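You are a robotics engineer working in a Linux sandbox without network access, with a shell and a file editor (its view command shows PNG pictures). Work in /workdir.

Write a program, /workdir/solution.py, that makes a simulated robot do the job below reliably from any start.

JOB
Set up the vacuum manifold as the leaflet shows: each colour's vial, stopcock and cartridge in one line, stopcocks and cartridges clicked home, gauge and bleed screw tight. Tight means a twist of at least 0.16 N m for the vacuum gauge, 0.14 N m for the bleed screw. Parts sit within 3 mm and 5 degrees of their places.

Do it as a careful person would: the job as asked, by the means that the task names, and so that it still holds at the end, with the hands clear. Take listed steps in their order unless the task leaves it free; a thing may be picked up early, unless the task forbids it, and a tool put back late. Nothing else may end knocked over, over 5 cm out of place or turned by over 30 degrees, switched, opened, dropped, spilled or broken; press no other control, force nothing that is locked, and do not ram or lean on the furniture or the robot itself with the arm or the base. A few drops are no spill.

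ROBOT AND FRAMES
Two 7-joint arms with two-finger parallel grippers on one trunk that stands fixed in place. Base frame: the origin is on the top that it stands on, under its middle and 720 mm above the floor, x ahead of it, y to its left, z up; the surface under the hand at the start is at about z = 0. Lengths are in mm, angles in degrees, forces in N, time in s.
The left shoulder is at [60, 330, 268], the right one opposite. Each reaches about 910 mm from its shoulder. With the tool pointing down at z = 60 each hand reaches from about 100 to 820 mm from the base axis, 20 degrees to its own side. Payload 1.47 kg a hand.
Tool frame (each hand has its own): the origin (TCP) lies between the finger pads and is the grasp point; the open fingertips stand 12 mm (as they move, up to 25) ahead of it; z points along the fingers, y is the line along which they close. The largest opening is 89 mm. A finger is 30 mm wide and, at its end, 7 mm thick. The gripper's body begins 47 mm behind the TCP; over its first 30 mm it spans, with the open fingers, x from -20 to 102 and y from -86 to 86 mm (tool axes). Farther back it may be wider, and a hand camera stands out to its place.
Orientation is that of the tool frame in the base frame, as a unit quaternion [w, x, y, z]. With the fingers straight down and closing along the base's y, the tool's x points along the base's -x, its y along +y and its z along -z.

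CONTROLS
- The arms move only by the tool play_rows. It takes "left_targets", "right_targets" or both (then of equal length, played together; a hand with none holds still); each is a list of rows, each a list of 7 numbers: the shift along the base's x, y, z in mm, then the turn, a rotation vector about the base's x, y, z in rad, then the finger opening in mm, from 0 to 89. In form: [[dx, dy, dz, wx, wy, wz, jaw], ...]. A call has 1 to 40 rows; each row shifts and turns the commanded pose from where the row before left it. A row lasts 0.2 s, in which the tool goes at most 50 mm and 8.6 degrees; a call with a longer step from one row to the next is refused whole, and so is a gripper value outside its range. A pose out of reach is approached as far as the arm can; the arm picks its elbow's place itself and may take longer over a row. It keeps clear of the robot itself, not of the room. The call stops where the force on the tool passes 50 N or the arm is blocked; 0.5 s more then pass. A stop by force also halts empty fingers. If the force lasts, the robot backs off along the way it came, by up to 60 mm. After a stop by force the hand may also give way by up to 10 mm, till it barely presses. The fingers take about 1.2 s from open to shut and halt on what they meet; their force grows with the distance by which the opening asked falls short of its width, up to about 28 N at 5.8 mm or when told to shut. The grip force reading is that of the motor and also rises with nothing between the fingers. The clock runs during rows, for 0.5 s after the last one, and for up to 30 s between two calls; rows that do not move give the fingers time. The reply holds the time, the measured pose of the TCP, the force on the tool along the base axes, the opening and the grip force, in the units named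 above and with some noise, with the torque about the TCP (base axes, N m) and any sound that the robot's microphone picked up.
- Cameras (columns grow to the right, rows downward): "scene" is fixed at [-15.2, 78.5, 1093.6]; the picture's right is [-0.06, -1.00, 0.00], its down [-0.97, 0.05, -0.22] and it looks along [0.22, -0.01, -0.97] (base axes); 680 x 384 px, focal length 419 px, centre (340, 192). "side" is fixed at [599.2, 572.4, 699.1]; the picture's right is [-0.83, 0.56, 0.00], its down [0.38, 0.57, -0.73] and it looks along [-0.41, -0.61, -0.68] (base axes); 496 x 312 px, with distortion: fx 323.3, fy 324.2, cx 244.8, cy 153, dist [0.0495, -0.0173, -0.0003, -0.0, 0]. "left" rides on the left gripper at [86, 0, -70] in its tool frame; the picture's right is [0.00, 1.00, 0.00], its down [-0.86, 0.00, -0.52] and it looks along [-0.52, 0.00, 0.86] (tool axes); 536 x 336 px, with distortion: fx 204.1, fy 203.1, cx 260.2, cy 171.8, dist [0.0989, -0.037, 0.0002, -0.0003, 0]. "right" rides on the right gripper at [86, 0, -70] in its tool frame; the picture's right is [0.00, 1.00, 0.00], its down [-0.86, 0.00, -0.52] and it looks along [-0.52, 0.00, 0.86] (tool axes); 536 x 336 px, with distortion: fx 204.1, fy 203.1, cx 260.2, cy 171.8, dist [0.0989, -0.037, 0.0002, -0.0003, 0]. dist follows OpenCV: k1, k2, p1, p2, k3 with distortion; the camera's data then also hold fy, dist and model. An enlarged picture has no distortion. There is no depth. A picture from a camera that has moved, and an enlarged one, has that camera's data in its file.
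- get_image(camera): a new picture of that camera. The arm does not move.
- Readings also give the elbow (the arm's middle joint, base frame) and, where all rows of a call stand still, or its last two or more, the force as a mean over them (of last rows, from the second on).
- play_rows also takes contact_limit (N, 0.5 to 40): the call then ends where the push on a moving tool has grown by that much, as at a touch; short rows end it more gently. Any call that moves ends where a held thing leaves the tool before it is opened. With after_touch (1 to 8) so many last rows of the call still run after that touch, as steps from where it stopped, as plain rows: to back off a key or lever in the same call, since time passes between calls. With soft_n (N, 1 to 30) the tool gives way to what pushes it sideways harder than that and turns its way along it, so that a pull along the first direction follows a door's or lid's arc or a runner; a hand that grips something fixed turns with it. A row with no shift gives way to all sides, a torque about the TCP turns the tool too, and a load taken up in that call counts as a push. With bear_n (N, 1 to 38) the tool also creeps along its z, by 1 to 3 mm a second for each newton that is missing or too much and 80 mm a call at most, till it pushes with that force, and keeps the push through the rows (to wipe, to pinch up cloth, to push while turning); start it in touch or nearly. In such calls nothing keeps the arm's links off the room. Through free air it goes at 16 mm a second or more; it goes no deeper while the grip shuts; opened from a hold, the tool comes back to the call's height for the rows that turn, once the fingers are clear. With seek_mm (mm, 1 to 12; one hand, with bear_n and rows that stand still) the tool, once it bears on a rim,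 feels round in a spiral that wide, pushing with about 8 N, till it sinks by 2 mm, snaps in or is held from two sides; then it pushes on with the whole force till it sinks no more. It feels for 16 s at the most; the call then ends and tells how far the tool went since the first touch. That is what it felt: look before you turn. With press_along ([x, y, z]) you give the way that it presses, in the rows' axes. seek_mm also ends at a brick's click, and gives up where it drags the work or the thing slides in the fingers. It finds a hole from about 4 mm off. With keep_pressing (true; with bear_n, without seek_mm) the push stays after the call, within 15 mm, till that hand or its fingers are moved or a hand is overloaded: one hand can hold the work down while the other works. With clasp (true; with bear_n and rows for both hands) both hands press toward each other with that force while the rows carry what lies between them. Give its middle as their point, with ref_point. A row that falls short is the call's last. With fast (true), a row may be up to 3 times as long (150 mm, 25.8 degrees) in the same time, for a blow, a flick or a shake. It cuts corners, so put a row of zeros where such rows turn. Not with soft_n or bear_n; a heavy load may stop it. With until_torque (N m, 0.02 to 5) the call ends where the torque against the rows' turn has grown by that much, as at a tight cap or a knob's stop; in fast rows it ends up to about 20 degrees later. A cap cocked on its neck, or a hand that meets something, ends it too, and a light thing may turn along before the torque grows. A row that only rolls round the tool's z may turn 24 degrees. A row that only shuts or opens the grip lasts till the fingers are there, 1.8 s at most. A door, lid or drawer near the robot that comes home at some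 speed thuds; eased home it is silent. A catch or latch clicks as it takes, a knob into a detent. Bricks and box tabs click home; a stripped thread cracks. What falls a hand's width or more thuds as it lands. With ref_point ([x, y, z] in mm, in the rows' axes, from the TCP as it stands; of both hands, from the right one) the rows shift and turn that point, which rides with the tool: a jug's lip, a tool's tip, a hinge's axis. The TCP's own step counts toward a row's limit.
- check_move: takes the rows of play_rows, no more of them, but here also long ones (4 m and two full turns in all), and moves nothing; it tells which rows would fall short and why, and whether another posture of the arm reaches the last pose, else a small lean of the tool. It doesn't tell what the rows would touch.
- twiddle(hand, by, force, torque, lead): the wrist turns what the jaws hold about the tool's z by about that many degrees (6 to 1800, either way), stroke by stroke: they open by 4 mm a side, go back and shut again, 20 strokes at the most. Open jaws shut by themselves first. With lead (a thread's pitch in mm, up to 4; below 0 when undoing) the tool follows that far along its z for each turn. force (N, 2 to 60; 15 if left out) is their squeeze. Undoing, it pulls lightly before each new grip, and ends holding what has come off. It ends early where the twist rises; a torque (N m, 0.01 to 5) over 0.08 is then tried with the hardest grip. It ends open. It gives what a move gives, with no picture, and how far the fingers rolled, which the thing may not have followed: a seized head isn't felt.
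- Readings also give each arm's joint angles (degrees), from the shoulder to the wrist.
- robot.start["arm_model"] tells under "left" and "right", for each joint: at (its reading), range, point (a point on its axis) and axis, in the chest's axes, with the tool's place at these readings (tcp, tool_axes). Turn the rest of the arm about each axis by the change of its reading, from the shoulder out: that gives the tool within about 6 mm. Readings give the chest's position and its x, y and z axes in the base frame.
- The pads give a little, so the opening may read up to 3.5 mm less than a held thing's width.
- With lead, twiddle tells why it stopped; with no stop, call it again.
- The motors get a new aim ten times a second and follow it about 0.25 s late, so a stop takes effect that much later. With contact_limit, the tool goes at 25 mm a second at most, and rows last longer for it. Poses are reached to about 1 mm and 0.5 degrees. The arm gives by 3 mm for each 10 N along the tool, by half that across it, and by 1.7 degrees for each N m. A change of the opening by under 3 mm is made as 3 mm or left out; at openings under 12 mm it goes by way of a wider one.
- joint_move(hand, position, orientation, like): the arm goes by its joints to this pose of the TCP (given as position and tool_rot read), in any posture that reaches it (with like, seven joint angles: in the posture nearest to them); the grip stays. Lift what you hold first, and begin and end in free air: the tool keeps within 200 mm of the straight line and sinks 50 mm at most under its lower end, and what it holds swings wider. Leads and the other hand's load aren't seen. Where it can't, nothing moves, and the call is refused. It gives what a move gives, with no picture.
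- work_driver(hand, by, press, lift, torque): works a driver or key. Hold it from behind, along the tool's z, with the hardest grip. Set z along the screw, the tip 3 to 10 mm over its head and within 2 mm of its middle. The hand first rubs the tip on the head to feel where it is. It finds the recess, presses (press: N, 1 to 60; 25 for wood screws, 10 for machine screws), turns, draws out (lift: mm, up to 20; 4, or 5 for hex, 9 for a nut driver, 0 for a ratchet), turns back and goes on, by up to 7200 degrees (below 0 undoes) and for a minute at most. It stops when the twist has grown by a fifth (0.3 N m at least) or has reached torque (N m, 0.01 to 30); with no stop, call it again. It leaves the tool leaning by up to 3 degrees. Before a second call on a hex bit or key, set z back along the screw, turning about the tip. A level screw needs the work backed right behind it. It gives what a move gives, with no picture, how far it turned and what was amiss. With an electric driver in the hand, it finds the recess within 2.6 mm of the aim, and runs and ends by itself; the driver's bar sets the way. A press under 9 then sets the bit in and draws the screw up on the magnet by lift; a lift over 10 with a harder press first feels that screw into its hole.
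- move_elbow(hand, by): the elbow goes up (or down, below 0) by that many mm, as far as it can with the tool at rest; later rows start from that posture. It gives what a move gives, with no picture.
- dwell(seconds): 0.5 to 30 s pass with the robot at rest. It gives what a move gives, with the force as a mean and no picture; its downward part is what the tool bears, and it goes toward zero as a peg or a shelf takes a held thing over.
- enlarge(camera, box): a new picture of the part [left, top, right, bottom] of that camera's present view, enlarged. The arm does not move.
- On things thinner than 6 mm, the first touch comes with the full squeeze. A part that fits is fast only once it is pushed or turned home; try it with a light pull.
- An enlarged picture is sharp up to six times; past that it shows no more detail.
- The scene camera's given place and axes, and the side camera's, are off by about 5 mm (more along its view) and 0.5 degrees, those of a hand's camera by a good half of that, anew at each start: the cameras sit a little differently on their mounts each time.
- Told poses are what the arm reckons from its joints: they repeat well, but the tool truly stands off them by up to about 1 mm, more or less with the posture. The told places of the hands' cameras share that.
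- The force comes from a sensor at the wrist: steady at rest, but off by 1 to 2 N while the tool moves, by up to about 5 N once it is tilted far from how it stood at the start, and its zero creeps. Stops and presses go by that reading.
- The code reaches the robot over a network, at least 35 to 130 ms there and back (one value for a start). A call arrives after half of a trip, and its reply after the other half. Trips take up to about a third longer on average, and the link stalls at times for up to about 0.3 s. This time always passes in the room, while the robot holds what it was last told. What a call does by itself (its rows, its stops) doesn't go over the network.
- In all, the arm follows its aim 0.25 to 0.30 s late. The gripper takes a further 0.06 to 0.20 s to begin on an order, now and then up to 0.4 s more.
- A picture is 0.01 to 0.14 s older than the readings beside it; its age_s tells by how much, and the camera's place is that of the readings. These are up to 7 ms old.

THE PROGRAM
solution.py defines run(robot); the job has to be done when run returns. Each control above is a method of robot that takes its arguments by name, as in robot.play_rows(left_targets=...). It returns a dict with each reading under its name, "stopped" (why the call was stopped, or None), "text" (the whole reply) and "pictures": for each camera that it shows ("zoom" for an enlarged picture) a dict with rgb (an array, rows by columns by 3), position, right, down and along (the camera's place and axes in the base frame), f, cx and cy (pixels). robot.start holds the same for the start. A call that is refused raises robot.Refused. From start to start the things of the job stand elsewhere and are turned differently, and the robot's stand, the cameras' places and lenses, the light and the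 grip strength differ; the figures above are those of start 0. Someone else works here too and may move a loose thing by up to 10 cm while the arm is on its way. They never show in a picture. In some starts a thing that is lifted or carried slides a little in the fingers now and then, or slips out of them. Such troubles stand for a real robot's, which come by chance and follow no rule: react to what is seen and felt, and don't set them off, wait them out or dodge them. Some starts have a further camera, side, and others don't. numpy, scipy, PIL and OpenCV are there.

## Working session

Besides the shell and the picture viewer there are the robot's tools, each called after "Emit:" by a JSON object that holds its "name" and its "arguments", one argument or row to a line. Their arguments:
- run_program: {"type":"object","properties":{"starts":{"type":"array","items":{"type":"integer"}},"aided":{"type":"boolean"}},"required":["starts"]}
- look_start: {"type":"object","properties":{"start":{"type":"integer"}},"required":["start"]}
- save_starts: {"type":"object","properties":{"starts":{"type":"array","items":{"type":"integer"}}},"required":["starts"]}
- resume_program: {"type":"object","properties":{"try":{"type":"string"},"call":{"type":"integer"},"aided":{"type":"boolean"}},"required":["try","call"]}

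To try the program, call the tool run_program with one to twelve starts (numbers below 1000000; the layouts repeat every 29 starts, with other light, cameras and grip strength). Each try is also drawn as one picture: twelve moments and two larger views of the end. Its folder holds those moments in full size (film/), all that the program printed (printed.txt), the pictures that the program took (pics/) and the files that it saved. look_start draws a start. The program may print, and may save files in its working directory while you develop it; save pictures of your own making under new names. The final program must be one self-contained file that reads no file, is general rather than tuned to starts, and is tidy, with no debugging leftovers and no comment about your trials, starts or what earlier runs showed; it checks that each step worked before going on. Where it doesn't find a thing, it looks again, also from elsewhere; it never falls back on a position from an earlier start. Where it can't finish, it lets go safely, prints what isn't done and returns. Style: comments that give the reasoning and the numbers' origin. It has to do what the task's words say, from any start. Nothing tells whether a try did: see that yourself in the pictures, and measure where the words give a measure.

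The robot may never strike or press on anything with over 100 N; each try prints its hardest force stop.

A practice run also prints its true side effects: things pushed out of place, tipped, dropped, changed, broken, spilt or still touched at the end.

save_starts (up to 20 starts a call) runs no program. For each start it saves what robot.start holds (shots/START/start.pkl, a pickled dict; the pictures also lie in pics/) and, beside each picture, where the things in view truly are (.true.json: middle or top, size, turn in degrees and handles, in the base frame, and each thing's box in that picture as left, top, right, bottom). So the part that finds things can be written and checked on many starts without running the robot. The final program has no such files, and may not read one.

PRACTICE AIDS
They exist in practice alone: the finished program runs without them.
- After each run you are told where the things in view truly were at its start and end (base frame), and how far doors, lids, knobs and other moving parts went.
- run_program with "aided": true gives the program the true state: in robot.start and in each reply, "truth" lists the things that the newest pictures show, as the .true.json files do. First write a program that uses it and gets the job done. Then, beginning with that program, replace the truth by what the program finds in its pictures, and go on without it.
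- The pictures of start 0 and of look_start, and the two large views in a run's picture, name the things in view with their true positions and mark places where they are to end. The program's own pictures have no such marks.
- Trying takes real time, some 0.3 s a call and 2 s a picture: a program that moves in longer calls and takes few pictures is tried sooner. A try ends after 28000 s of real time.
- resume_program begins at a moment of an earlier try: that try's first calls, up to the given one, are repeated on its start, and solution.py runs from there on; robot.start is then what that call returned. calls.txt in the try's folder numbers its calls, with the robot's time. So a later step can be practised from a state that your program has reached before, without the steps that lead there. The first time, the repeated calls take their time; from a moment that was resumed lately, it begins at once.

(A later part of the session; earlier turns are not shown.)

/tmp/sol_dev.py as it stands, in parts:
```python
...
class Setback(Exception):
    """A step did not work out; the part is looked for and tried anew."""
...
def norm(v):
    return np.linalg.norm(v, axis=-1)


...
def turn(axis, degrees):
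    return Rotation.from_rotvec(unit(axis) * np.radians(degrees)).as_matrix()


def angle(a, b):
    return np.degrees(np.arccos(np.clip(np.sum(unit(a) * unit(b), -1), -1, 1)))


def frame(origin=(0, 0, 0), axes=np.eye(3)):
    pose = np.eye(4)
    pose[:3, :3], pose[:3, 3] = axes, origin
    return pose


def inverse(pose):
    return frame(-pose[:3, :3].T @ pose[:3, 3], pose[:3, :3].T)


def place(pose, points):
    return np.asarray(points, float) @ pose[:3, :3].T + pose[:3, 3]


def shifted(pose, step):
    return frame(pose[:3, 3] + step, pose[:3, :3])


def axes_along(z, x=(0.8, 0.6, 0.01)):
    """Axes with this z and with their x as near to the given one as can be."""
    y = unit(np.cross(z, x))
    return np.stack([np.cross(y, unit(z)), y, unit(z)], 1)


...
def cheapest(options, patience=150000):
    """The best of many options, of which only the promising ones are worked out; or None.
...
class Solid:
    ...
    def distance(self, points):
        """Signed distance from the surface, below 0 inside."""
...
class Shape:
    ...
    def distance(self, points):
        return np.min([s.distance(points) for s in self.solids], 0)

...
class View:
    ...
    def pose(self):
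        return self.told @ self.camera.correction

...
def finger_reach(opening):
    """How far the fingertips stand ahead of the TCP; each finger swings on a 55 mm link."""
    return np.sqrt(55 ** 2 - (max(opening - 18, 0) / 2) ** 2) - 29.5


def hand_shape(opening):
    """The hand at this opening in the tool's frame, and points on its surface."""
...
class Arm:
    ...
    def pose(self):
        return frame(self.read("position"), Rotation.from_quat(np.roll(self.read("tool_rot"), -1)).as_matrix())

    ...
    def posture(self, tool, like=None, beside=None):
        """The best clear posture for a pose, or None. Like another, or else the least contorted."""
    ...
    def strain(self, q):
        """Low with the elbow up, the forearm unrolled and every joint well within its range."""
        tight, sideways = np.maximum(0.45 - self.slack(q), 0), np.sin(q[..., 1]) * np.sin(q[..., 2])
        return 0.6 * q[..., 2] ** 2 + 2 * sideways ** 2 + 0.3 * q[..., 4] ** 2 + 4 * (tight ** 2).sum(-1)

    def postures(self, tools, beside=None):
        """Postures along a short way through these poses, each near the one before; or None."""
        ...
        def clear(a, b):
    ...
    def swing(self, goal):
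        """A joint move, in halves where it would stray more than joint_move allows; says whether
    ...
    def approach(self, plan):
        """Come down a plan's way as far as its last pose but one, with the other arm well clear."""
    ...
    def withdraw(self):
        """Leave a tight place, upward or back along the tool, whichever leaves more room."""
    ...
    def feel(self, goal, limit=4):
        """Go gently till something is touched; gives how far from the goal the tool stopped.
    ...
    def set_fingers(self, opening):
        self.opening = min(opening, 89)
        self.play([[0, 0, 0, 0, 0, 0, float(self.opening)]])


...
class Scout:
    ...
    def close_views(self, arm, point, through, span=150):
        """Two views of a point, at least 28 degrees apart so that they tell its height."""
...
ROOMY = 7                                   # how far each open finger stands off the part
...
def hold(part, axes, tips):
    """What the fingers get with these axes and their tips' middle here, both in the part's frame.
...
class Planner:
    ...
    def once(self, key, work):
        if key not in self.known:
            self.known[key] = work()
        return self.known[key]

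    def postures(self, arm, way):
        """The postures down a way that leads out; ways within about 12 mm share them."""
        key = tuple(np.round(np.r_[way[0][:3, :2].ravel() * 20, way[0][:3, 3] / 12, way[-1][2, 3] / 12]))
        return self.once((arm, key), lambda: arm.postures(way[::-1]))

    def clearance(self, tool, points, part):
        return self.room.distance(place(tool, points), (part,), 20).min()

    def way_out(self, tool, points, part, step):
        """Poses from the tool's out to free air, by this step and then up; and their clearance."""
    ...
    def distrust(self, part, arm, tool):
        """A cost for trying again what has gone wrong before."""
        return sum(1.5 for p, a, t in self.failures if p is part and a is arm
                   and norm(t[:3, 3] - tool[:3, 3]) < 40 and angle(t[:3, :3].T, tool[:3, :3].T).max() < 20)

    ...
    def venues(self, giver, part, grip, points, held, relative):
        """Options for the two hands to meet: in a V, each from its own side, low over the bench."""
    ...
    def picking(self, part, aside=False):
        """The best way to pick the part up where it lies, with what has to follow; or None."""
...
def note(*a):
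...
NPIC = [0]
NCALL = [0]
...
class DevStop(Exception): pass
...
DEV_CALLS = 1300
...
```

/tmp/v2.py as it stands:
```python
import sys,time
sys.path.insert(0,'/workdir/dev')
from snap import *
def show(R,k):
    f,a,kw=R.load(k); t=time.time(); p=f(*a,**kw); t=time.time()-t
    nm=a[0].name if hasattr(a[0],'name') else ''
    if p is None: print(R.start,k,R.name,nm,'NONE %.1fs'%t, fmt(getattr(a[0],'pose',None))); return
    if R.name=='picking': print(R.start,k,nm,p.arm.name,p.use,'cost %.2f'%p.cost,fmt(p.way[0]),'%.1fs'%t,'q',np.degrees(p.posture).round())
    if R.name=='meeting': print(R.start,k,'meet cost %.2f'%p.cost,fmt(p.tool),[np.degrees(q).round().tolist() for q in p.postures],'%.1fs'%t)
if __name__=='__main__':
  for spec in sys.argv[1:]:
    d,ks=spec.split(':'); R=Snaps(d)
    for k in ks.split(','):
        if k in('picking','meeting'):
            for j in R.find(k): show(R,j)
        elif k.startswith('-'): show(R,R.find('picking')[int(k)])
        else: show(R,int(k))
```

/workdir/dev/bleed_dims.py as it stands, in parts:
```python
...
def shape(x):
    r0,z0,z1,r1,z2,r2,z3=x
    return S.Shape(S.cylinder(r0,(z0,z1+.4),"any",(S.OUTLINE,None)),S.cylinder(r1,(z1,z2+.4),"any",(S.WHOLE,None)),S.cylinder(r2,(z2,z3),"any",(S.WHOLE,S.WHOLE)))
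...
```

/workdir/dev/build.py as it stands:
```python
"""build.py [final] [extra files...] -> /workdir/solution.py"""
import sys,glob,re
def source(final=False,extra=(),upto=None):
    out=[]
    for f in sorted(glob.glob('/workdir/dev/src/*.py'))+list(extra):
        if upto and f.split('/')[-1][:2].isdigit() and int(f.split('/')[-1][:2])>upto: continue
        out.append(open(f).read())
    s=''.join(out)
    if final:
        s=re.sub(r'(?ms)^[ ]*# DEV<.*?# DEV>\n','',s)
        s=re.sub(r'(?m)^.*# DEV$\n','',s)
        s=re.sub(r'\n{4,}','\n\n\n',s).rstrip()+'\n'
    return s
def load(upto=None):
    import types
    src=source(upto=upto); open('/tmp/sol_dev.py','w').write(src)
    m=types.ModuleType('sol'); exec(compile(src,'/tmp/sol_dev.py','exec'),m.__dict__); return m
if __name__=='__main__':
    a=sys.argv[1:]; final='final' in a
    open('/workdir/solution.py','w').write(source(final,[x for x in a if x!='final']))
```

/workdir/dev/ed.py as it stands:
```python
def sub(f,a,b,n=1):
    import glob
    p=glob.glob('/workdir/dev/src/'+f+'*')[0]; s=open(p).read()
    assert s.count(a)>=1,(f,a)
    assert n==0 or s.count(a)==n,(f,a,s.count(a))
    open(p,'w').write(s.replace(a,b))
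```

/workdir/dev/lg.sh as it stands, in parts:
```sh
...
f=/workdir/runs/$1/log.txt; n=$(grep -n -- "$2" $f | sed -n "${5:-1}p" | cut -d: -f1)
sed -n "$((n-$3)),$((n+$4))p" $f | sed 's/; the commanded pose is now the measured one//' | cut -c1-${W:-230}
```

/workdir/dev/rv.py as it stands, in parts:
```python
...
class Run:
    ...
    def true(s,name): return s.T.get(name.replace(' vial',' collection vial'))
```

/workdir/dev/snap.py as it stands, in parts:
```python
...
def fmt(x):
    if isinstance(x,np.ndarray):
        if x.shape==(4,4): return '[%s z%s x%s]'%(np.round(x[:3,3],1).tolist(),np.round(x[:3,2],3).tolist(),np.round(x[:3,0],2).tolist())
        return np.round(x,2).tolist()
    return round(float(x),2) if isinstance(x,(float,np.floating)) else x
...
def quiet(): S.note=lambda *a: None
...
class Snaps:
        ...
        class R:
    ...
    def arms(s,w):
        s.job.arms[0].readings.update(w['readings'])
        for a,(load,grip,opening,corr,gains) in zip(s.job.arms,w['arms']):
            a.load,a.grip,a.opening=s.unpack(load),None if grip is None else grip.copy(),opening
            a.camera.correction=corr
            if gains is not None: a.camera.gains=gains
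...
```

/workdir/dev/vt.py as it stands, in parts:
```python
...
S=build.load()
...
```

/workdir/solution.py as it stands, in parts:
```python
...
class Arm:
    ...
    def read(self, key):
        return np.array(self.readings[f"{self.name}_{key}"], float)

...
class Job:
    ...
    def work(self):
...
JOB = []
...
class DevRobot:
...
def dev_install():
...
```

```bash
cd /workdir && cp -r dev/src dev/src_029 && cat dev/ed.py && cat > /tmp/e1.py <<'EOF'
import sys; sys.path.insert(0,'/workdir/dev')
from ed import sub
# A: a leg that has just been refused is not tried again
sub('04', '''            if np.abs(b - a).max() > self.SHORT and any(norm(b - q) < 0.3 for q in declined):
                return False
''', '''            if any(norm(b - q) < 0.3 and (np.abs(b - a).max() > self.SHORT or norm(a - p) < 0.05) for p, q in declined):
                return False
''')
sub('04', '''            declined += [next((q for q in route if not self.swing(q)), goal)]
''', '''            missed = next((q for q in route if not self.swing(q)), goal)
            declined.append((self.joints, missed))
''')
sub('06', '''            yield norm(spot - (320, 0, 0)) / 250 + (110 - self.room.distance(spot[None], (part,), 110)[0]) / 25
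''', '''            yield norm(spot - (320, 0, 0)) / 250 + (110 - self.room.distance(spot[None], (part,), 110)[0]) / 25
            yield (220 - min(a.base.distance(spot) for a in self.arms)) / 50      # the arms are cramped there
''')
# B: the hands have to clear each other with the giver's fingers shut, and open
sub('06', '''        taker, (giver_shape, giver_points) = giver.other, hand_shape(width + 2 * ROOMY)

        def option(roll, depth):
            yield 0.15 * (part.head - depth)
''', '''        taker, givers = giver.other, (hand_shape(width), hand_shape(width + 2 * ROOMY))      # shut and open
        keyed = part.kind == "stopcock"

        def option(roll, depth):
            yield 0.15 * (part.head - depth) + 0.5 * (keyed and roll != 180)
''')
sub('06', '''            if min(giver_shape.distance(place(relative, points)).min(),
                   shape.distance(place(inverse(relative), giver_points)).min()) < 1.8:
                return None
            seating = self.once((taker, part, depth), lambda: self.seating(taker, part, held.grip, held.width))
''', '''            if any(other.distance(place(relative, points)).min() < 1.8
                   or shape.distance(place(inverse(relative), skin)).min() < 1.8 for other, skin in givers):
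                return None
            seating = self.once((taker, part, depth, keyed * roll), lambda: self.seating(taker, part, held.grip, held.width))
''')
sub('06', '''self.venues(giver, part, grip, giver_points, held, relative)''', '''self.venues(giver, part, grip, givers[1][1], held, relative)''')
sub('06', '''        rolls = [180] if part.kind == "stopcock" else range(0, 360, 30)
''', '''        rolls = (180, 165, 195) if keyed else range(0, 360, 30)     # the pads have to miss the lever
''')
sub('07', '''.distance(place(inverse(giver.pose), points)).min() > 1.8:''', '''.distance(place(inverse(giver.pose), points)).min() > 1.5:''')
# C: poses that nothing props up
sub('05', '''        if agrees or rest_score > score - 0.06:
            return max(score, rest_score), rest
''', '''        if not agrees and self.room.distance(place(pose, part.skin), (part,)).min() > 4:
            score -= 0.15       # nothing is known to prop it up like that
        if agrees or rest_score > score - 0.06:
            return max(score, rest_score), rest
''')
sub('05', '''    def close_views(self, arm, point, through, span=150):
        """Two views of a point, at least 28 degrees apart so that they tell its height."""
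        views = []

        def apart(tool, sight):
            return np.inf if any(angle(sight, v.eye - point) < 28 for v in views) else 0
''', '''    def close_views(self, arm, point, through, span, earlier):
        """Two views of a point, at least 28 degrees apart so that they tell its height, and
        if possible unlike the earlier ones."""
        views = []

        def apart(tool, sight):
            if any(angle(sight, v.eye - point) < 28 for v in views):
                return np.inf
            return 2 * any(angle(sight, v.eye - point) < 20 for v in earlier)
''')
sub('05', '''        for round_ in range(4):
            guesses = ([part.pose] if part.pose is not None else []) + part.leads
            visited = []
            while guesses and len(visited) < 4:
                part.pose, part.leads = guesses.pop(0), []
                point = part.middle
                if any(norm(point - v) < 25 for v in visited):
                    continue
                visited.append(point)
                views = self.close_views(arm, point, (part,), 260 if part is self.lid else 150)
                if len(views) < 2:
                    continue
''', '''        visits = []     # each place gets up to three, from different sides
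        for round_ in range(4):
            guesses, start = ([part.pose] if part.pose is not None else []) + part.leads, len(visits)
            while guesses and len(visits) < start + 4:
                part.pose, part.leads = guesses.pop(0), []
                point = part.middle
                earlier = [views for place_, views in visits if norm(point - place_) < 25]
                if len(earlier) > 1 + (round_ > 1):
                    continue
                views = self.close_views(arm, point, (part,), 260 if part is self.lid else 150, sum(earlier, []))
                visits.append((point, views))
                if len(views) < 2:
                    continue
''')
sub('09', '''            if NCALL[0] > DEV_CALLS: raise DevStop()''', '''            if NCALL[0] > DEV_CALLS or NPIC[0] > 400: raise DevStop()''')
EOF
python /tmp/e1.py && python dev/build.py && ls runs | grep -E "111|157|151|165|169" ; grep -n "took" runs/029_start157/log.txt | tail -3; grep -n "took" runs/029_start151/log.txt | tail -4
```

```text
def sub(f,a,b,n=1):
    import glob
    p=glob.glob('/workdir/dev/src/'+f+'*')[0]; s=open(p).read()
    assert s.count(a)>=1,(f,a)
    assert n==0 or s.count(a)==n,(f,a,s.count(a))
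    open(p,'w').write(s.replace(a,b))
021_start111
029_start151
029_start157
029_start165
029_start169
030_start151
843:@160 picking took 7.6
851:@162 picking took 7.6
859:@164 picking took 7.5
978:@178 picking took 7.6
986:@180 picking took 7.5
994:@182 picking took 7.6
1002:@184 picking took 8.4
```

```bash
cd /workdir && sed -n 1,60p dev/snap.py | cut -c1-200; grep -n "took" runs/021_start111/log.txt | tail -2; grep -E "SETBACK" runs/021_start111/log.txt | head
```

```text
"""R=Snaps('016_start0'); job,call,args=R.load(k) restores the world at snapshot @k with the CURRENT source."""
import sys,pickle,glob,json,numpy as np,cv2
sys.path.insert(0,'/workdir/dev')
from vt import S,draw,label,mont,geo
from types import SimpleNamespace
def fmt(x):
    if isinstance(x,np.ndarray):
        if x.shape==(4,4): return '[%s z%s x%s]'%(np.round(x[:3,3],1).tolist(),np.round(x[:3,2],3).tolist(),np.round(x[:3,0],2).tolist())
        return np.round(x,2).tolist()
    return round(float(x),2) if isinstance(x,(float,np.floating)) else x
def loud(): S.note=lambda *a: print(*[fmt(x) for x in a])
def quiet(): S.note=lambda *a: None
loud()
class Snaps:
    def __init__(s,d):
        s.dir=glob.glob(f'/workdir/runs/{d}')[0]; s.start=int(s.dir.split('start')[-1]); s.snaps=[]
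        with open(s.dir+'/snaps.pkl','rb') as f:
            while True:
                try: s.snaps.append(pickle.load(f))
                except Exception: break
        s.files=sorted(glob.glob(s.dir+'/pics/*_zoom.png'),key=lambda f:int(f.split('/')[-1].split('_')[0]))
        class R:
            start=pickle.load(open(f'/workdir/shots/{s.start%29}/start.pkl','rb'))
            class Refused(Exception): pass
        s.job=S.Job(R)
    def arms(s,w):
        s.job.arms[0].readings.update(w['readings'])
        for a,(load,grip,opening,corr,gains) in zip(s.job.arms,w['arms']):
            a.load,a.grip,a.opening=s.unpack(load),None if grip is None else grip.copy(),opening
            a.camera.correction=corr
            if gains is not None: a.camera.gains=gains
    def unpack(s,x):
        if isinstance(x,tuple) and x and isinstance(x[0],str):
            if x[0]=='@arm': return s.job.arms[x[1]=='right']
            if x[0]=='@thing': return s.job.room.things[x[1]]
            if x[0]=='@ns': return SimpleNamespace(**{k:s.unpack(v) for k,v in x[1].items()})
            if x[0]=='@view':
                s.arms(x[3]); v=S.View([geo.load(s.files[i]) for i in x[2]],s.job.arms[x[1]=='right'].camera); v.files=[s.files[i] for i in x[2]]; return v
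        if isinstance(x,list): return [s.unpack(y) for y in x]
        return x
    def load(s,k):
        sn=s.snaps[k]; w=sn['world']; job=s.job
        args=s.unpack(sn['args']); kw={q:s.unpack(v) for q,v in sn['kw'].items()}
        s.arms(w)
        for t,p,l in zip(job.room.things,w['poses'],w['leads']):
            t.pose=p
            if hasattr(t,'leads'): t.leads=list(l)
        job.scout.home.clear(); job.scout.home.update(s.unpack(w['home']))
        job.planner.failures[:]=[tuple(f) for f in s.unpack(w['failures'])]; job.planner.known.clear()
        S.TRUTH.clear(); S.TRUTH.update(w['truth']); S.NCALL[0]=w['call']
        owner={'Scout':job.scout,'Planner':job.planner,'Arm':s.unpack(sn['self']),'Job':job}[sn['cls']]
        s.truth=w['truth']; s.name=sn['name']; s.args=args; s.kw=kw
        return getattr(owner,sn['name']),args,kw
    def redo(s,k):
        f,a,kw=s.load(k); return f(*a,**kw)
    def find(s,name): return [k for k,x in enumerate(s.snaps) if x['name']==name]
    def show(s,k,size=300):
        """pictures of a snapshot's fit, after redoing it"""
        f,a,kw=s.load(k); r=f(*a,**kw); sc=s.job.scout
        if s.name=='fit_grip': thing=a[0].load; pose=a[0].pose@a[0].grip
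1198:@207 picking took 33.2
1206:@209 picking took 28.8
SETBACK the left arm can't reach all the way
SETBACK the left arm can't reach all the way
SETBACK the other hand can't get at the yellow stopcock
SETBACK the other hand can't get at the yellow stopcock
SETBACK the manifold has moved
SETBACK the left arm has no clear way
SETBACK the left arm has no clear way
SETBACK the manifold has moved
SETBACK the manifold has moved
SETBACK the fingers have no room at the green cartridge
```

```bash
cd /workdir && python dev/why.py 021_start111:209 029_start157:164 029_start151:184 2>&1 | cut -c1-220; grep "locate green cartridge" runs/021_start111/log.txt | tail -1 | cut -c1-250;  grep "track manifold lid" runs/021_start111/log.txt | tail -1 | cut -c1-200; python - <<'EOF'
# how near do the lying parts get to the tank, the holders and the bases in the 29 layouts?
import json,glob,numpy as np
for s in range(29):
    T={}
    for f in glob.glob(f'/workdir/shots/{s}/pics/*.true.json'):
        d=json.load(open(f))
        for t in (d if isinstance(d,list) else d.get('things',[])): T[t['name']]=t
    near=[]
    for n,t in T.items():
        if any(k in n for k in ('stopcock','cartridge','gauge','bleed','lid')) and 'centre' in t:
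            c=np.array(t['centre']); r=min(np.hypot(c[0]-60,c[1]-y) for y in (330,-330))
            if r<135: near.append((n,round(r)))
    print(s,near,end='; ')
EOF
```

```text
111 209 picking green cartridge NONE 31.9s [[247.0, 115.0, 7.2] z[0.481, -0.875, 0.047] x[0.88, 0.48, -0.0]]
   13212 ('by_place', 1814, 'if held is None or (use == "pass" and held.bare < 8):')
   5944 ('by_place', 1824, 'if self.clearance(tool, points, part) < 0.8 or hand.distance(place(held.grip, part.skin[::3])).min() < 1:')
   390 ('by_direction', 1783, "if abs(closing[2]) > 0.44:      # beyond 26 degrees the lower finger can't get round the part")
   48 ('by_arm', 1840, 'if q is None:')
  near [('tank', 27), ('manifold lid', 83), ('red vial', 101), ('yellow vial', 69), ('green vial', 52), ('blue vial', 61), ('green stopcock', 112), ('blue stopcock', 117)]
157 164 picking blue stopcock NONE 10.4s [[103.8, -406.4, 6.5] z[-0.842, -0.539, -0.0] x[-0.51, 0.79, -0.34]]
   23280 ('by_place', 1814, 'if held is None or (use == "pass" and held.bare < 8):')
   4493 ('by_place', 1824, 'if self.clearance(tool, points, part) < 0.8 or hand.distance(place(held.grip, part.skin[::3])).min() < 1:')
   390 ('by_direction', 1783, "if abs(closing[2]) > 0.44:      # beyond 26 degrees the lower finger can't get round the part")
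   14 ('by_arm', 1840, 'if q is None:')
  near [('base', 21), ('fittings holder', 83)]
151 184 picking yellow stopcock NONE 9.9s [[121.9, 370.8, 6.5] z[0.978, -0.209, 0.0] x[0.2, 0.92, -0.34]]
   22500 ('by_place', 1814, 'if held is None or (use == "pass" and held.bare < 8):')
   4480 ('by_place', 1824, 'if self.clearance(tool, points, part) < 0.8 or hand.distance(place(held.grip, part.skin[::3])).min() < 1:')
   390 ('by_direction', 1783, "if abs(closing[2]) > 0.44:      # beyond 26 degrees the lower finger can't get round the part")
   2 ('option', 1711, 'if q is None:')
  near [('base', 20), ('vial holder', 103)]
locate green cartridge 0.9 [[247.0, 115.0, 7.2] z[0.481, -0.875, 0.047] x[0.88, 0.48, -0.0]] rivals [] pic #960 err [-0.3, -0.1, -0.1] tilt 87/88 yaw 31.0
track manifold lid 0.24 [[329.6, 109.9, 86.0] z[0.0, 0.0, 1.0] x[0.0, -1.0, 0.0]] moved 0.32 pic #905 err [-0.4, -0.1, 0.0] tilt 0/0 yaw -90.0
0 []; 1 []; 2 []; 3 []; 4 [('red stopcock', 116)]; 5 []; 6 [('blue stopcock', 129)]; 7 []; 8 [('yellow stopcock', 124)]; 9 []; 10 []; 11 [('green cartridge', 133)]; 12 [('blue stopcock', 87)]; 13 []; 14 []; 15 []; 16 [('yellow stopcock', 132)]; 17 []; 18 []; 19 []; 20 [('bleed screw', 113)]; 21 [('green stopcock', 102)]; 22 []; 23 [('vacuum gauge', 121)]; 24 []; 25 []; 26 []; 27 []; 28 []; 
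```

```bash
cd /workdir && cat > /tmp/e2.py <<'EOF'
import sys; sys.path.insert(0,'/workdir/dev')
from ed import sub
sub('06', '''    def staging(self, arm):
''', '''    def raking(self, part):
        """How the shut fingers can push the part out of a place too tight for a grip; or None.

        They come up behind it, alongside whatever is in the way, and then push the way their
        back faces. The hand leans ahead, like a hoe, or to one side, to stay off the obstacle.
        """
        (hand, points), skin = hand_shape(0), place(part.pose, part.skin[::3])
        ends = place(part.pose, np.outer((0.5, 0.3, 0.7, 0.15, 0.85), part.length * Z)) * (1, 1, 0)

        def by_push(aim, ahead):
            # The part has to have a free way, to where there is more room, and best goes straight.
            path = self.room.distance(aim + 8 * Z + np.outer(range(0, 71, 7), ahead), (part,), 60)
            if path.min() < min(path[0] - 1, 12):
                return None
            yield (60 - path[-1]) / 12 + abs(np.cross(ahead, aim - ends[0])[2]) / 12
            return [by_hand(aim, ahead, *choice) for choice in itertools.product(
                (0, 20, 35, -20), (0, 12, -12, 24, -24), (1, -1), (0.5, 0.25, 0.75, 0.08, 0.92))]

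        def by_hand(aim, ahead, lean, tilt, flip, along):
            yield (abs(lean) + 2 * abs(tilt)) / 40 + 2 * abs(along - 0.5)
            sideways = np.cross(Z, ahead)
            axes = turn(sideways, lean) @ turn(ahead, tilt) @ axes_along(-Z, flip * sideways)
            # Only the stretch of the fingertips' edge that is under 6 mm high gets a hold.
            edge = np.outer(np.arange(-15, 15.1), axes[:, 0]) + finger_reach(0) * axes[:, 2] + 7 * ahead
            edge = edge[edge[:, 2] < edge[:, 2].min() + 4.5]
            touch = frame((aim - edge[int(along * len(edge))]) * (1, 1, 0) + (1.5 - (points @ axes[2]).min()) * Z, axes)
            return [by_start(touch, ahead, slant) for slant in (0, 25, -25)]

        def by_start(touch, ahead, slant):
            yield abs(slant) / 60
            starts = (shifted(touch, -back * turn(Z, slant) @ ahead) for back in range(8, 60, 4))
            start = next((s for s in starts if hand.distance(place(inverse(s), skin)).min() > 3), None)
            if start is None:
                return None
            sweep = [touch, shifted(touch, 55 * ahead)]
            gap = min(self.clearance(shifted(a, k * (b - a)[:3, 3]), points, part)
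                      for a, b in zip([start] + sweep, sweep) for k in (0.3, 0.6, 1))
            if gap < 1.5:
                return None
            way, way_gap = self.way_out(start, points, part, -65 * start[:3, 2])
            if way_gap < 1.5:
                return None
            yield 0.4 * (6 - min(gap, way_gap))
            return [by_arm(SimpleNamespace(arm=arm, way=way, sweep=sweep)) for arm in self.arms]

        def by_arm(plan):
            yield self.distrust(part, plan.arm, plan.way[0])
            q = self.postures(plan.arm, plan.way)
            if q is None or plan.arm.posture(plan.sweep[1], q[-1]) is None:
                return None
            plan.posture = q[0]
            yield plan.arm.strain(q[-1]) - 0.5
            return plan

        if skin[:, 2].min() < 3:        # on the bench itself, not in a holder
            return cheapest(by_push(aim, turn(Z, heading) @ X) for aim in ends for heading in range(0, 360, 15))
        return None

    def staging(self, arm):
''')
sub('07', '''        plan = self.planner.picking(part, aside)
        if plan is None:
            return self.make_room(part, aside)
''', '''        plan = self.planner.picking(part, aside)
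        tries = sum(p is part and norm((tool[:3, 3] - part.middle)[:2]) < 45 for p, _, tool in self.planner.failures)
        if plan is None or tries % 3 == 2:
            raking = self.planner.raking(part)
            if raking:
                return self.rake(part, raking)
        if plan is None:
            return self.make_room(part, aside)
''')
sub('07', '''    def make_room(self, part, aside):
''', '''    def rake(self, part, plan):
        arm = plan.arm
        note('RAKE', part.name, arm.name, 'cost', plan.cost, plan.way[0], *plan.sweep)  # DEV
        self.attempt = part, arm, plan.way[0]
        arm.set_fingers(0)
        arm.approach(plan)
        if arm.feel(plan.way[0]) > 3 or any(arm.feel(goal, 6) > 10 for goal in plan.sweep):
            raise Setback(f"the fingers met something while they pushed the {part.name} clear")
        part.pose = shifted(part.pose, 1.15 * (plan.sweep[1] - plan.sweep[0])[:3, 3])
        self.planner.failures.append(self.attempt)      # should the part have stayed, push another way
        arm.withdraw()

    def make_room(self, part, aside):
''')
sub('09', "for name in ('picking', 'seating', 'meeting', 'staging')", "for name in ('picking', 'seating', 'meeting', 'staging', 'raking')")
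EOF
python /tmp/e2.py && python dev/build.py && cat > /tmp/r1.py <<'EOF'
import sys,time
sys.path.insert(0,'/workdir/dev')
from snap import *
quiet()
for spec in sys.argv[1:]:
    d,k=spec.split(':'); R=Snaps(d); f,a,kw=R.load(int(k)); part=a[0]
    t=time.time(); p=R.job.planner.raking(part); t=time.time()-t
    print(spec,part.name,fmt(part.middle),fmt(part.pose[:3,2]),'%.1fs'%t)
    if p: print('   ',p.arm.name,'cost %.2f'%p.cost,fmt(p.way[0]),fmt(p.sweep[0][:3,3]),fmt(p.sweep[1][:3,3]),np.degrees(p.posture).round())
EOF
python /tmp/r1.py 021_start111:209 029_start157:164 029_start151:184
```

```text
Still running in the background as job /tmp/bash_jobs.1000/37c4299bd472 (pid 10780).
```

```bash
cat /tmp/bash_jobs.1000/37c4299bd472/stdout /tmp/bash_jobs.1000/37c4299bd472/stderr; kill -- -$(cat /tmp/bash_jobs.1000/37c4299bd472/pid); cd /workdir; cat > /tmp/r2.py <<'EOF'
import sys,time,heapq,itertools,collections,linecache
sys.path.insert(0,'/workdir/dev')
from snap import *
quiet()
C=collections.Counter()
def cheapest(options, patience=150000):
    order = itertools.count(); t0=time.time()
    queue = [(0, next(order), option) for option in options]
    while queue and next(order) < patience and time.time()-t0<25:
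        cost, rank, option = heapq.heappop(queue)
        fr=option.gi_frame
        try:
            heapq.heappush(queue, (cost + max(next(option), 0), rank, option))
        except StopIteration as end:
            if isinstance(end.value, SimpleNamespace):
                end.value.cost = cost
                return end.value
            if not end.value: C[(option.__name__,linecache.getline(fr.f_code.co_filename,fr.f_lineno-1).strip()[:110])]+=1
            for finer in end.value or ():
                heapq.heappush(queue, (cost, next(order), finer))
    if queue: print('patience ran out at cost',cost,next(order))
    return None
S.cheapest=cheapest
for spec in sys.argv[1:]:
    d,k=spec.split(':'); R=Snaps(d); f,a,kw=R.load(int(k)); part=a[0]; C.clear()
    t=time.time(); p=R.job.planner.raking(part); t=time.time()-t
    print(spec,part.name,fmt(part.middle),fmt(part.pose[:3,2]),'%.1fs'%t, dict(C),flush=True)
    if p: print('   ',p.arm.name,'cost %.2f'%p.cost,fmt(p.way[0]),fmt(p.sweep[0][:3,3]),fmt(p.sweep[1][:3,3]),np.degrees(p.posture).round())
EOF
timeout 200 python /tmp/r2.py 021_start111:209 029_start157:164 029_start151:184
```

```text
patience ran out at cost 1.1 14981
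021_start111:209 green cartridge [264.68, 82.9, 8.91] [0.48, -0.88, 0.05] 25.0s {('by_push', 'if path.min() < min(path[0] - 1, 12):'): 51, ('by_start', 'if gap < 1.5:'): 658, ('by_start', 'if start is None:'): 142}
patience ran out at cost 1.3929746649431405 25546
029_start157:164 blue stopcock [90.56, -411.97, 5.61] [-0.84, -0.54, -0.0] 25.0s {('by_push', 'if path.min() < min(path[0] - 1, 12):'): 46, ('by_start', 'if gap < 1.5:'): 1861}
patience ran out at cost 1.546995627726878 29604
029_start151:184 yellow stopcock [136.33, 370.26, 5.61] [0.98, -0.21, 0.0] 25.0s {('by_push', 'if path.min() < min(path[0] - 1, 12):'): 47, ('by_start', 'if gap < 1.5:'): 2344}
```

```bash
cd /workdir && cat > /tmp/e3.py <<'EOF'
import sys; sys.path.insert(0,'/workdir/dev')
from ed import sub
sub('06', '''        ends = place(part.pose, np.outer((0.5, 0.3, 0.7, 0.15, 0.85), part.length * Z)) * (1, 1, 0)
''', '''        ends = place(part.pose, np.outer((0.5, 0.2, 0.8) if part.length > 40 else 0.55, part.length * Z)) * (1, 1, 0)
''')
sub('06', '''            return [by_start(touch, ahead, slant) for slant in (0, 25, -25)]

        def by_start(touch, ahead, slant):
''', '''            sweep = [touch, shifted(touch, 55 * ahead)]
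            if any(self.clearance(shifted(touch, k * ahead), points, part) < 1.5 for k in (0, 55, 18, 36)):
                return None
            return [by_start(sweep, ahead, slant) for slant in (0, 25, -25)]

        def by_start(sweep, ahead, slant):
''')
sub('06', '''            starts = (shifted(touch, -back * turn(Z, slant) @ ahead) for back in range(8, 60, 4))
            start = next((s for s in starts if hand.distance(place(inverse(s), skin)).min() > 3), None)
            if start is None:
                return None
            sweep = [touch, shifted(touch, 55 * ahead)]
            gap = min(self.clearance(shifted(a, k * (b - a)[:3, 3]), points, part)
                      for a, b in zip([start] + sweep, sweep) for k in (0.3, 0.6, 1))
            if gap < 1.5:
                return None
            way, way_gap = self.way_out(start, points, part, -65 * start[:3, 2])
            if way_gap < 1.5:
                return None
            yield 0.4 * (6 - min(gap, way_gap))
''', '''            for back in range(8, 70, 6):
                start = shifted(sweep[0], -back * turn(Z, slant) @ ahead)
                if self.clearance(start, points, part) < 1.5:
                    return None
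                if hand.distance(place(inverse(start), skin)).min() > 3:
                    break
            way, gap = self.way_out(start, points, part, -65 * start[:3, 2])
            if gap < 1.5:
                return None
            yield 0.4 * (6 - gap)
''')
sub('06', "place(part.pose, part.skin[::3])\n        ends", "place(part.pose, part.skin[::7])\n        ends")
EOF
python /tmp/e3.py; python dev/build.py; timeout 200 python /tmp/r2.py 021_start111:209 029_start157:164 029_start151:184
```

```text
021_start111:209 green cartridge [264.68, 82.9, 8.91] [0.48, -0.88, 0.05] 12.5s {('by_push', 'if path.min() < min(path[0] - 1, 12):'): 31, ('by_hand', 'if any(self.clearance(shifted(touch, k * ahead), points, part) < 1.5 for k in (0, 55, 18, 36)):'): 1202, ('by_start', 'if self.clearance(start, points, part) < 1.5:'): 130, ('by_arm', 'if q is None or plan.arm.posture(plan.sweep[1], q[-1]) is None:'): 1}
    right cost 1.77 [[246.8, 46.1, 29.6] z[0.201, 0.054, -0.978] x[-0.94, -0.25, -0.21]] [255.46, 95.37, 29.56] [241.22, 148.5, 29.56] [  41.   -2.   27.  146.  -18.   29. -112.]
029_start157:164 blue stopcock [90.56, -411.97, 5.61] [-0.84, -0.54, -0.0] 9.5s {('by_push', 'if path.min() < min(path[0] - 1, 12):'): 8, ('by_hand', 'if any(self.clearance(shifted(touch, k * ahead), points, part) < 1.5 for k in (0, 55, 18, 36)):'): 2067, ('by_start', 'if self.clearance(start, points, part) < 1.5:'): 349, ('by_arm', 'if q is None or plan.arm.posture(plan.sweep[1], q[-1]) is None:'): 82}
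    right cost 4.59 [[116.1, -424.6, 28.5] z[0.382, 0.461, -0.801] x[0.59, -0.79, -0.17]] [90.16, -426.86, 28.5] [42.52, -454.36, 28.5] [ -84.   17.  -26.  148. -158.  -55.  106.]
029_start151:184 yellow stopcock [136.33, 370.26, 5.61] [0.98, -0.21, 0.0] 5.9s {('by_push', 'if path.min() < min(path[0] - 1, 12):'): 9, ('by_hand', 'if any(self.clearance(shifted(touch, k * ahead), points, part) < 1.5 for k in (0, 55, 18, 36)):'): 2848, ('by_start', 'if self.clearance(start, points, part) < 1.5:'): 117, ('by_arm', 'if q is None or plan.arm.posture(plan.sweep[1], q[-1]) is None:'): 19}
    left cost 4.84 [[161.8, 356.8, 28.5] z[-0.056, -0.596, -0.801] x[0.98, 0.14, -0.17]] [145.1, 376.74, 28.5] [130.87, 429.87, 28.5] [  36.   17.   30.  148.  157.  -55. -104.]
```

```bash
cd /workdir && cat > dev/resume.py <<'EOF'
"""resume.py RUN k : build solution.py that goes on from snapshot @k; prints the call to resume at. Optional: a python statement to run in place of the job."""
import sys,pickle,base64,subprocess,re
d,k=sys.argv[1],int(sys.argv[2]); body=sys.argv[3] if len(sys.argv)>3 else None
snaps=[]
with open(f'/workdir/runs/{d}/snaps.pkl','rb') as f:
    while True:
        try: snaps.append(pickle.load(f))
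        except Exception: break
w=snaps[k]['world']; w=dict(w,truth={}); t=w['readings']['time']
src='''
WORLD = pickle.loads(__import__('base64').b64decode(%r))
def run(robot):
    if 'arm_model' not in robot.start: robot.start['arm_model'] = WORLD['arm_model']
    for n in ('left','right'): robot.start.setdefault('pictures',{})[n]=robot.get_image(camera=n)['pictures'][n]
    dev_install()
    job = Job(DevRobot(robot)); JOB.append(job); scout = job.scout
    def un(x):
        if isinstance(x,tuple) and x and isinstance(x[0],str): return job.arms[x[1]=='right'] if x[0]=='@arm' else job.room.things[x[1]]
        return [un(y) for y in x] if isinstance(x,list) else x
    for a,(load,grip,opening,corr,gains) in zip(job.arms,WORLD['arms']):
        a.load,a.grip,a.opening,a.camera.correction,a.camera.gains=un(load),grip,opening,corr,gains
    for t,p,l in zip(job.room.things,WORLD['poses'],WORLD['leads']):
        t.pose=p
        if hasattr(t,'leads'): t.leads=list(l)
    scout.home.update(un(WORLD['home']))
    job.look_around = lambda: True
    P = {p.name: p for p in scout.parts}
    try: %s
    except DevStop: print('dev stop')
    except Exception:
        note(traceback.format_exc()); print(traceback.format_exc()[-700:])
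''' 
start=int(d.split('start')[-1])
w['arm_model']=pickle.load(open(f'/workdir/shots/{start%29}/start.pkl','rb'))['arm_model']
open('/tmp/xr.py','w').write(src%(base64.b64encode(pickle.dumps(w)).decode(), body or 'job.work()'))
subprocess.run(['python','/workdir/dev/build.py','/tmp/xr.py'])
L=open(f'/workdir/runs/{d}/calls.txt').read().split('\n')
print('time',t,'#',w['call'])
for l in L[max(w['call']-6,0):w['call']+1]: print(l[:100])
EOF
grep -n "picking took" runs/029_start157/log.txt | sed -n 1,30p | tr '\n' ' '; grep -n "SETBACK" runs/029_start157/log.txt | head -3; tail -3 runs/029_start157/calls.txt
```

```text
66:@8 picking took 1.4 118:@17 picking took 1.3 169:@26 picking took 0.3 215:@34 picking took 0.4 261:@43 picking took 0.2 315:@52 picking took 0.8 333:@55 picking took 4.7 429:@72 picking took 0.3 510:@91 picking took 0.4 587:@107 picking took 3.5 665:@123 picking took 2.0 697:@127 picking took 0.5 771:@142 picking took 9.1 779:@144 picking took 13.1 787:@146 picking took 14.2 795:@148 picking took 8.5 803:@150 picking took 9.3 811:@152 picking took 10.1 819:@154 picking took 11.3 827:@156 picking took 9.2 835:@158 picking took 7.8 843:@160 picking took 7.6 851:@162 picking took 7.6 859:@164 picking took 7.5 323:SETBACK the vacuum gauge isn't where it was
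772:SETBACK the fingers have no room at the blue stopcock
780:SETBACK the fingers have no room at the blue stopcock
611 1223.4 s enlarge
612 1225.1 s joint_move
613 1225.2 s enlarge
```

```bash
cd /workdir && python dev/resume.py 029_start157 142 "job.do_step([P['blue stopcock']]); job.clear_away()"
```

```text
time 1073.3 # 572
567 1071.4 s enlarge
568 1073.3 s joint_move
569 1073.4 s enlarge
570 1085.2 s joint_move
571 1085.3 s enlarge
572 1087.3 s joint_move
573 1087.4 s enlarge
```

Emit:
{"name": "resume_program", "arguments": {
  "try": "029_start157",
  "call": 569,
  "aided": true
}}

```text
start 157: the program ran to its end; ended at 1287 s after 105 calls; force stops 0; side effects: none; picture: runs/031_start157/film.png
truly, at the start (base frame, mm): manifold lid middle [263.0, 131.0, 19.0], turned 3.0 degrees; red collection vial middle [355.0, 280.0, 42.0], turned -55.0 degrees; yellow collection vial middle [279.0, 228.0, 42.0], turned -55.0 degrees; green collection vial middle [393.0, 306.0, 42.0], turned -55.0 degrees; blue collection vial middle [317.0, 254.0, 42.0], turned -55.0 degrees; vacuum gauge middle [270.0, -527.0, 19.0], turned 167.0 degrees; bleed screw middle [375.0, -88.0, 15.0], turned -137.0 degrees; red stopcock middle [135.0, -169.0, 5.0], turned -165.0 degrees; yellow stopcock middle [348.0, -190.0, 6.0], turned -24.0 degrees; green stopcock middle [344.0, -522.0, 6.0], turned 54.0 degrees; blue stopcock middle [92.0, -411.0, 5.0], turned -57.0 degrees; red cartridge middle [392.0, -39.0, 9.0], turned 171.0 degrees; yellow cartridge middle [186.0, -23.0, 9.0], turned -101.0 degrees; green cartridge middle [185.0, -195.0, 9.0], turned -113.0 degrees; blue cartridge middle [426.0, -306.0, 9.0], turned 96.0 degrees; leaflet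 middle [559.0, -90.0, 133.0], turned -90.0 degrees
truly, at the end (base frame, mm): manifold lid middle [279.0, -90.0, 105.0], turned -90.0 degrees; red collection vial middle [274.0, -27.0, 45.0], turned -147.0 degrees; yellow collection vial middle [273.0, -70.0, 45.0], turned -123.0 degrees; green collection vial middle [274.0, -111.0, 45.0], turned -88.0 degrees; blue collection vial middle [273.0, -153.0, 45.0], turned -143.0 degrees; vacuum gauge middle [273.0, 16.0, 122.0], turned -154.0 degrees; bleed screw middle [273.0, -196.0, 118.0], turned -38.0 degrees; red stopcock middle [271.0, -25.0, 118.0], turned -134.0 degrees; yellow stopcock middle [256.0, -87.0, 111.0], turned -39.0 degrees; green stopcock middle [271.0, -111.0, 118.0], turned -91.0 degrees; blue stopcock middle [271.0, -153.0, 118.0], turned -89.0 degrees; red cartridge middle [392.0, -39.0, 9.0], turned 171.0 degrees; yellow cartridge middle [186.0, -23.0, 9.0], turned -101.0 degrees; green cartridge middle [185.0, -195.0, 9.0], turned -113.0 degrees; blue cartridge middle [426.0, -306.0, 9.0], turned 96.0 degrees; pump head middle [270.0, -850.0, 62.0], turned -90.0 degrees
```

```bash
cd /workdir; grep -E "HOME" runs/029_start157/log.txt | cut -c1-150; echo ---; grep -vE "fit_at|^@|^   \. .* joint" runs/031_start157/log.txt | sed 's/; the commanded pose is now the measured one//' | cut -c1-200 | head -40; ls runs/031_start157/film | head -20
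```

```text
HOME vacuum gauge pic #289 err [0.1, -1.6, -3.3] tilt 0/0 yaw -163.0
HOME bleed screw pic #332 err [-0.2, 0.4, -5.5] tilt 0/0 yaw -48.0
HOME green stopcock pic #418 err [-0.4, -0.1, 0.2] tilt 0/0 yaw -91.0
HOME red stopcock pic #481 err [-0.1, -1.2, 0.2] tilt 0/0 yaw -91.0
HOME yellow stopcock pic #568 err [-0.8, 0.3, 0.2] tilt 0/0 yaw -91.0
---
locate blue stopcock 0.76 [[103.8, -406.3, 6.5] z[-0.841, -0.541, -0.0] x[-0.51, 0.79, -0.34]] rivals [0.12] pic #4 err [-1.4, -1.0, 0.6] tilt 90/90 yaw -57.0
RAKE blue stopcock right cost 4.59 [[116.1, -424.6, 28.5] z[0.382, 0.461, -0.801] x[0.59, -0.79, -0.17]] [[90.2, -426.9, 28.5] z[0.382, 0.461, -0.801] x[0.59, -0.79, -0.17]] [[42.5, -454.4, 28.5] z[0.
   . 1108.1 #5 r play_  [91.2, -475.5, 192.3] F [0.7, 0.1, -0.9] gap 0.0 
   . 1117.8 #11 r play_  [91.4, -454.4, 79.9] F [0.6, 0.1, -0.8] gap 0.0 
   . 1122.4 #12 r play_ {'contact_limit': 4} [116.3, -424.2, 28.8] F [0.5, -0.1, -0.8] gap 0.0 
   . 1125.3 #13 r play_ {'contact_limit': 6} [89.9, -427.3, 29.4] F [0.9, 0.6, 0.0] gap 0.0 
   . 1129.5 #14 r play_ {'contact_limit': 6} [43.6, -452.6, 28.5] F [2.6, 1.1, 2.3] gap 0.0 
   . 1131.0 #15 r play_  [43.7, -453.5, 84.4] F [0.8, 0.0, -0.8] gap 0.0 
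locate blue stopcock 0.83 [[44.5, -434.9, 6.5] z[-0.897, -0.441, 0.0] x[-0.41, 0.84, -0.34]] rivals [0.12] pic #22 err [-0.3, -1.0, -0.4] tilt 90/90 yaw -63.0
PICK blue stopcock right lay aside cost 11.11 tool [[34.9, -447.6, 30.0] z[-0.295, 0.6, -0.743] x[0.33, -0.67, -0.67]] w 27.6 41.6 grip [[10.4, -14.2, 22.3] z[0.0, 1.0, 0.0] x[-0.47, 0.0, 0.88]] pic #
   . 1157.0 #23 r play_  [-89.3, -443.4, 157.9] F [0.5, 0.0, -0.4] gap 41.1 
   . 1163.2 #27 r play_  [53.5, -486.5, 78.7] F [0.4, -0.1, -0.9] gap 41.1 
track blue stopcock 0.68 [[45.3, -436.3, 6.5] z[-0.884, -0.468, 0.0] x[-0.44, 0.83, -0.34]] moved 2.04 pic #28 err [0.6, -2.8, -0.4] tilt 90/90 yaw -63.0
   . 1164.2 #29 r play_  [53.0, -481.6, 70.6] F [0.2, -0.5, -1.2] gap 41.1 
   . 1168.5 #30 r play_ {'contact_limit': 4} [37.6, -449.7, 29.1] F [0.6, 0.1, -0.8] gap 41.1 
   . 1169.8 #31 r play_  [37.4, -448.9, 29.4] F [0.5, 0.5, -0.2] gap 21.1 
   . 1171.5 #32 r play_  [37.2, -449.7, 99.2] F [0.6, -0.1, -1.0] gap 21.1 
ASIDE blue stopcock right [[378.8, 149.1, 33.2] z[0.0, 0.0, -1.0] x[-1.0, 0.0, 0.0]]
   . 1184.8 #39 r play_  [378.9, 149.0, 94.1] F [-0.2, -0.1, -0.5] gap 21.1 
   . 1189.3 #40 r play_ {'contact_limit': 8} [378.8, 148.9, 37.3] F [0.0, -0.7, 0.2] gap 21.1 ["stopped in row 19 (right hand): the force on the tool changed by as much as was asked; the commanded pos
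   . 1190.7 #41 r play_ {'contact_limit': np.float64(7.3)} [378.8, 148.9, 37.3] F [-0.1, -0.3, 0.1] gap 21.1 ["stopped in row 4 (right hand): the force on the tool changed by as much as was asked; the
   . 1192.0 #42 r play_  [378.8, 148.9, 37.1] F [0.2, -0.1, -0.6] gap 35.5 
   . 1193.3 #43 r play_  [378.6, 148.7, 79.0] F [-0.2, 0.1, -0.6] gap 35.5 
locate blue stopcock 0.84 [[368.6, 130.9, 6.5] z[-0.017, 1.0, 0.0] x[0.94, 0.02, -0.34]] rivals [0.13] pic #50 err [-0.2, -0.9, -0.4] tilt 90/90 yaw -179.0
PICK blue stopcock left pass cost 2.25 tool [[371.2, 130.9, 26.7] z[-0.0, 0.0, -1.0] x[-0.02, 1.0, -0.0]] w 18.1 32.1 grip [[-0.0, -2.6, 20.2] z[1.0, -0.0, -0.0] x[0.0, 0.94, 0.34]] pic #50 err [-0.2,
   . 1207.0 #51 l play_  [370.3, 98.6, 162.9] F [-0.8, -0.3, 0.0] gap 32.6 
   . 1214.7 #55 l play_  [371.8, 130.7, 91.8] F [-0.9, 0.4, -0.2] gap 32.6 
track blue stopcock 0.84 [[368.3, 131.4, 6.5] z[-0.004, 1.0, 0.0] x[0.94, 0.0, -0.34]] moved 0.55 pic #56 err [-0.3, -0.4, -0.4] tilt 90/90 yaw -179.0
   . 1215.7 #57 l play_  [370.6, 131.6, 81.8] F [-1.2, 0.2, 0.2] gap 32.6 
   . 1220.0 #58 l play_ {'contact_limit': 4} [371.1, 131.2, 26.1] F [-1.1, -0.2, -0.4] gap 32.6 
   . 1221.4 #59 l play_  [370.4, 131.8, 26.2] F [-1.6, 0.0, -0.2] gap 18.1 
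   . 1223.0 #60 l play_  [370.1, 132.1, 82.0] F [-0.7, -0.2, -0.7] gap 18.1 
PASS blue stopcock left [[329.9, 124.4, 174.7] z[-0.0, -0.706, -0.708] x[-0.0, -0.71, 0.71]] cost 0.81 grip [[0.0, 0.0, 45.5] z[0.0, 0.0, -1.0] x[1.0, -0.0, 0.0]]
   . 1225.1 #61 r play_  [229.8, -710.2, 399.8] F [-0.1, -0.2, -0.6] gap 26.3 
fit_grip blue stopcock 2 0.7 tip,top moved [[-0.22, 0.61, 2.04], [-0.22, 0.52, 1.66]] grip [[-0.5, -1.9, 21.7] z[1.0, -0.004, -0.017] x[0.01, 0.97, 0.23]] pic #67 err [-0.5, -2.0, -0.9] tilt 44/45 yaw
   . 1240.7 #69 r play_  [333.2, 60.0, 210.0] F [0.5, -0.4, -1.1] gap 26.3 
fit_grip blue stopcock 3 0.72 tip,top moved [[-0.27, 0.05, -0.09], [-0.27, 0.02, -0.13]] grip [[-0.8, -1.9, 21.6] z[1.0, -0.005, -0.018] x[0.01, 0.97, 0.24]] pic #70 err [-0.5, -1.8, -1.0] tilt 44/45 
   . 1242.0 #72 r play_  [332.9, 61.0, 209.9] F [0.4, -0.1, -0.7] gap 26.3 
   . 1244.6 #73 r play_ {'contact_limit': 4} [331.9, 77.2, 191.8] F [0.3, -0.2, -0.7] gap 26.3 
   . 1246.1 #74 r play_  [331.7, 77.4, 192.0] F [-0.1, 0.9, 0.1] gap 12.9 
00_0s.png
01_43s.png
02_93s.png
03_137s.png
04_172s.png
05_241s.png
06_304s.png
07_423s.png
08_663s.png
09_965s.png
10_1130s.png
11_1287s.png
```

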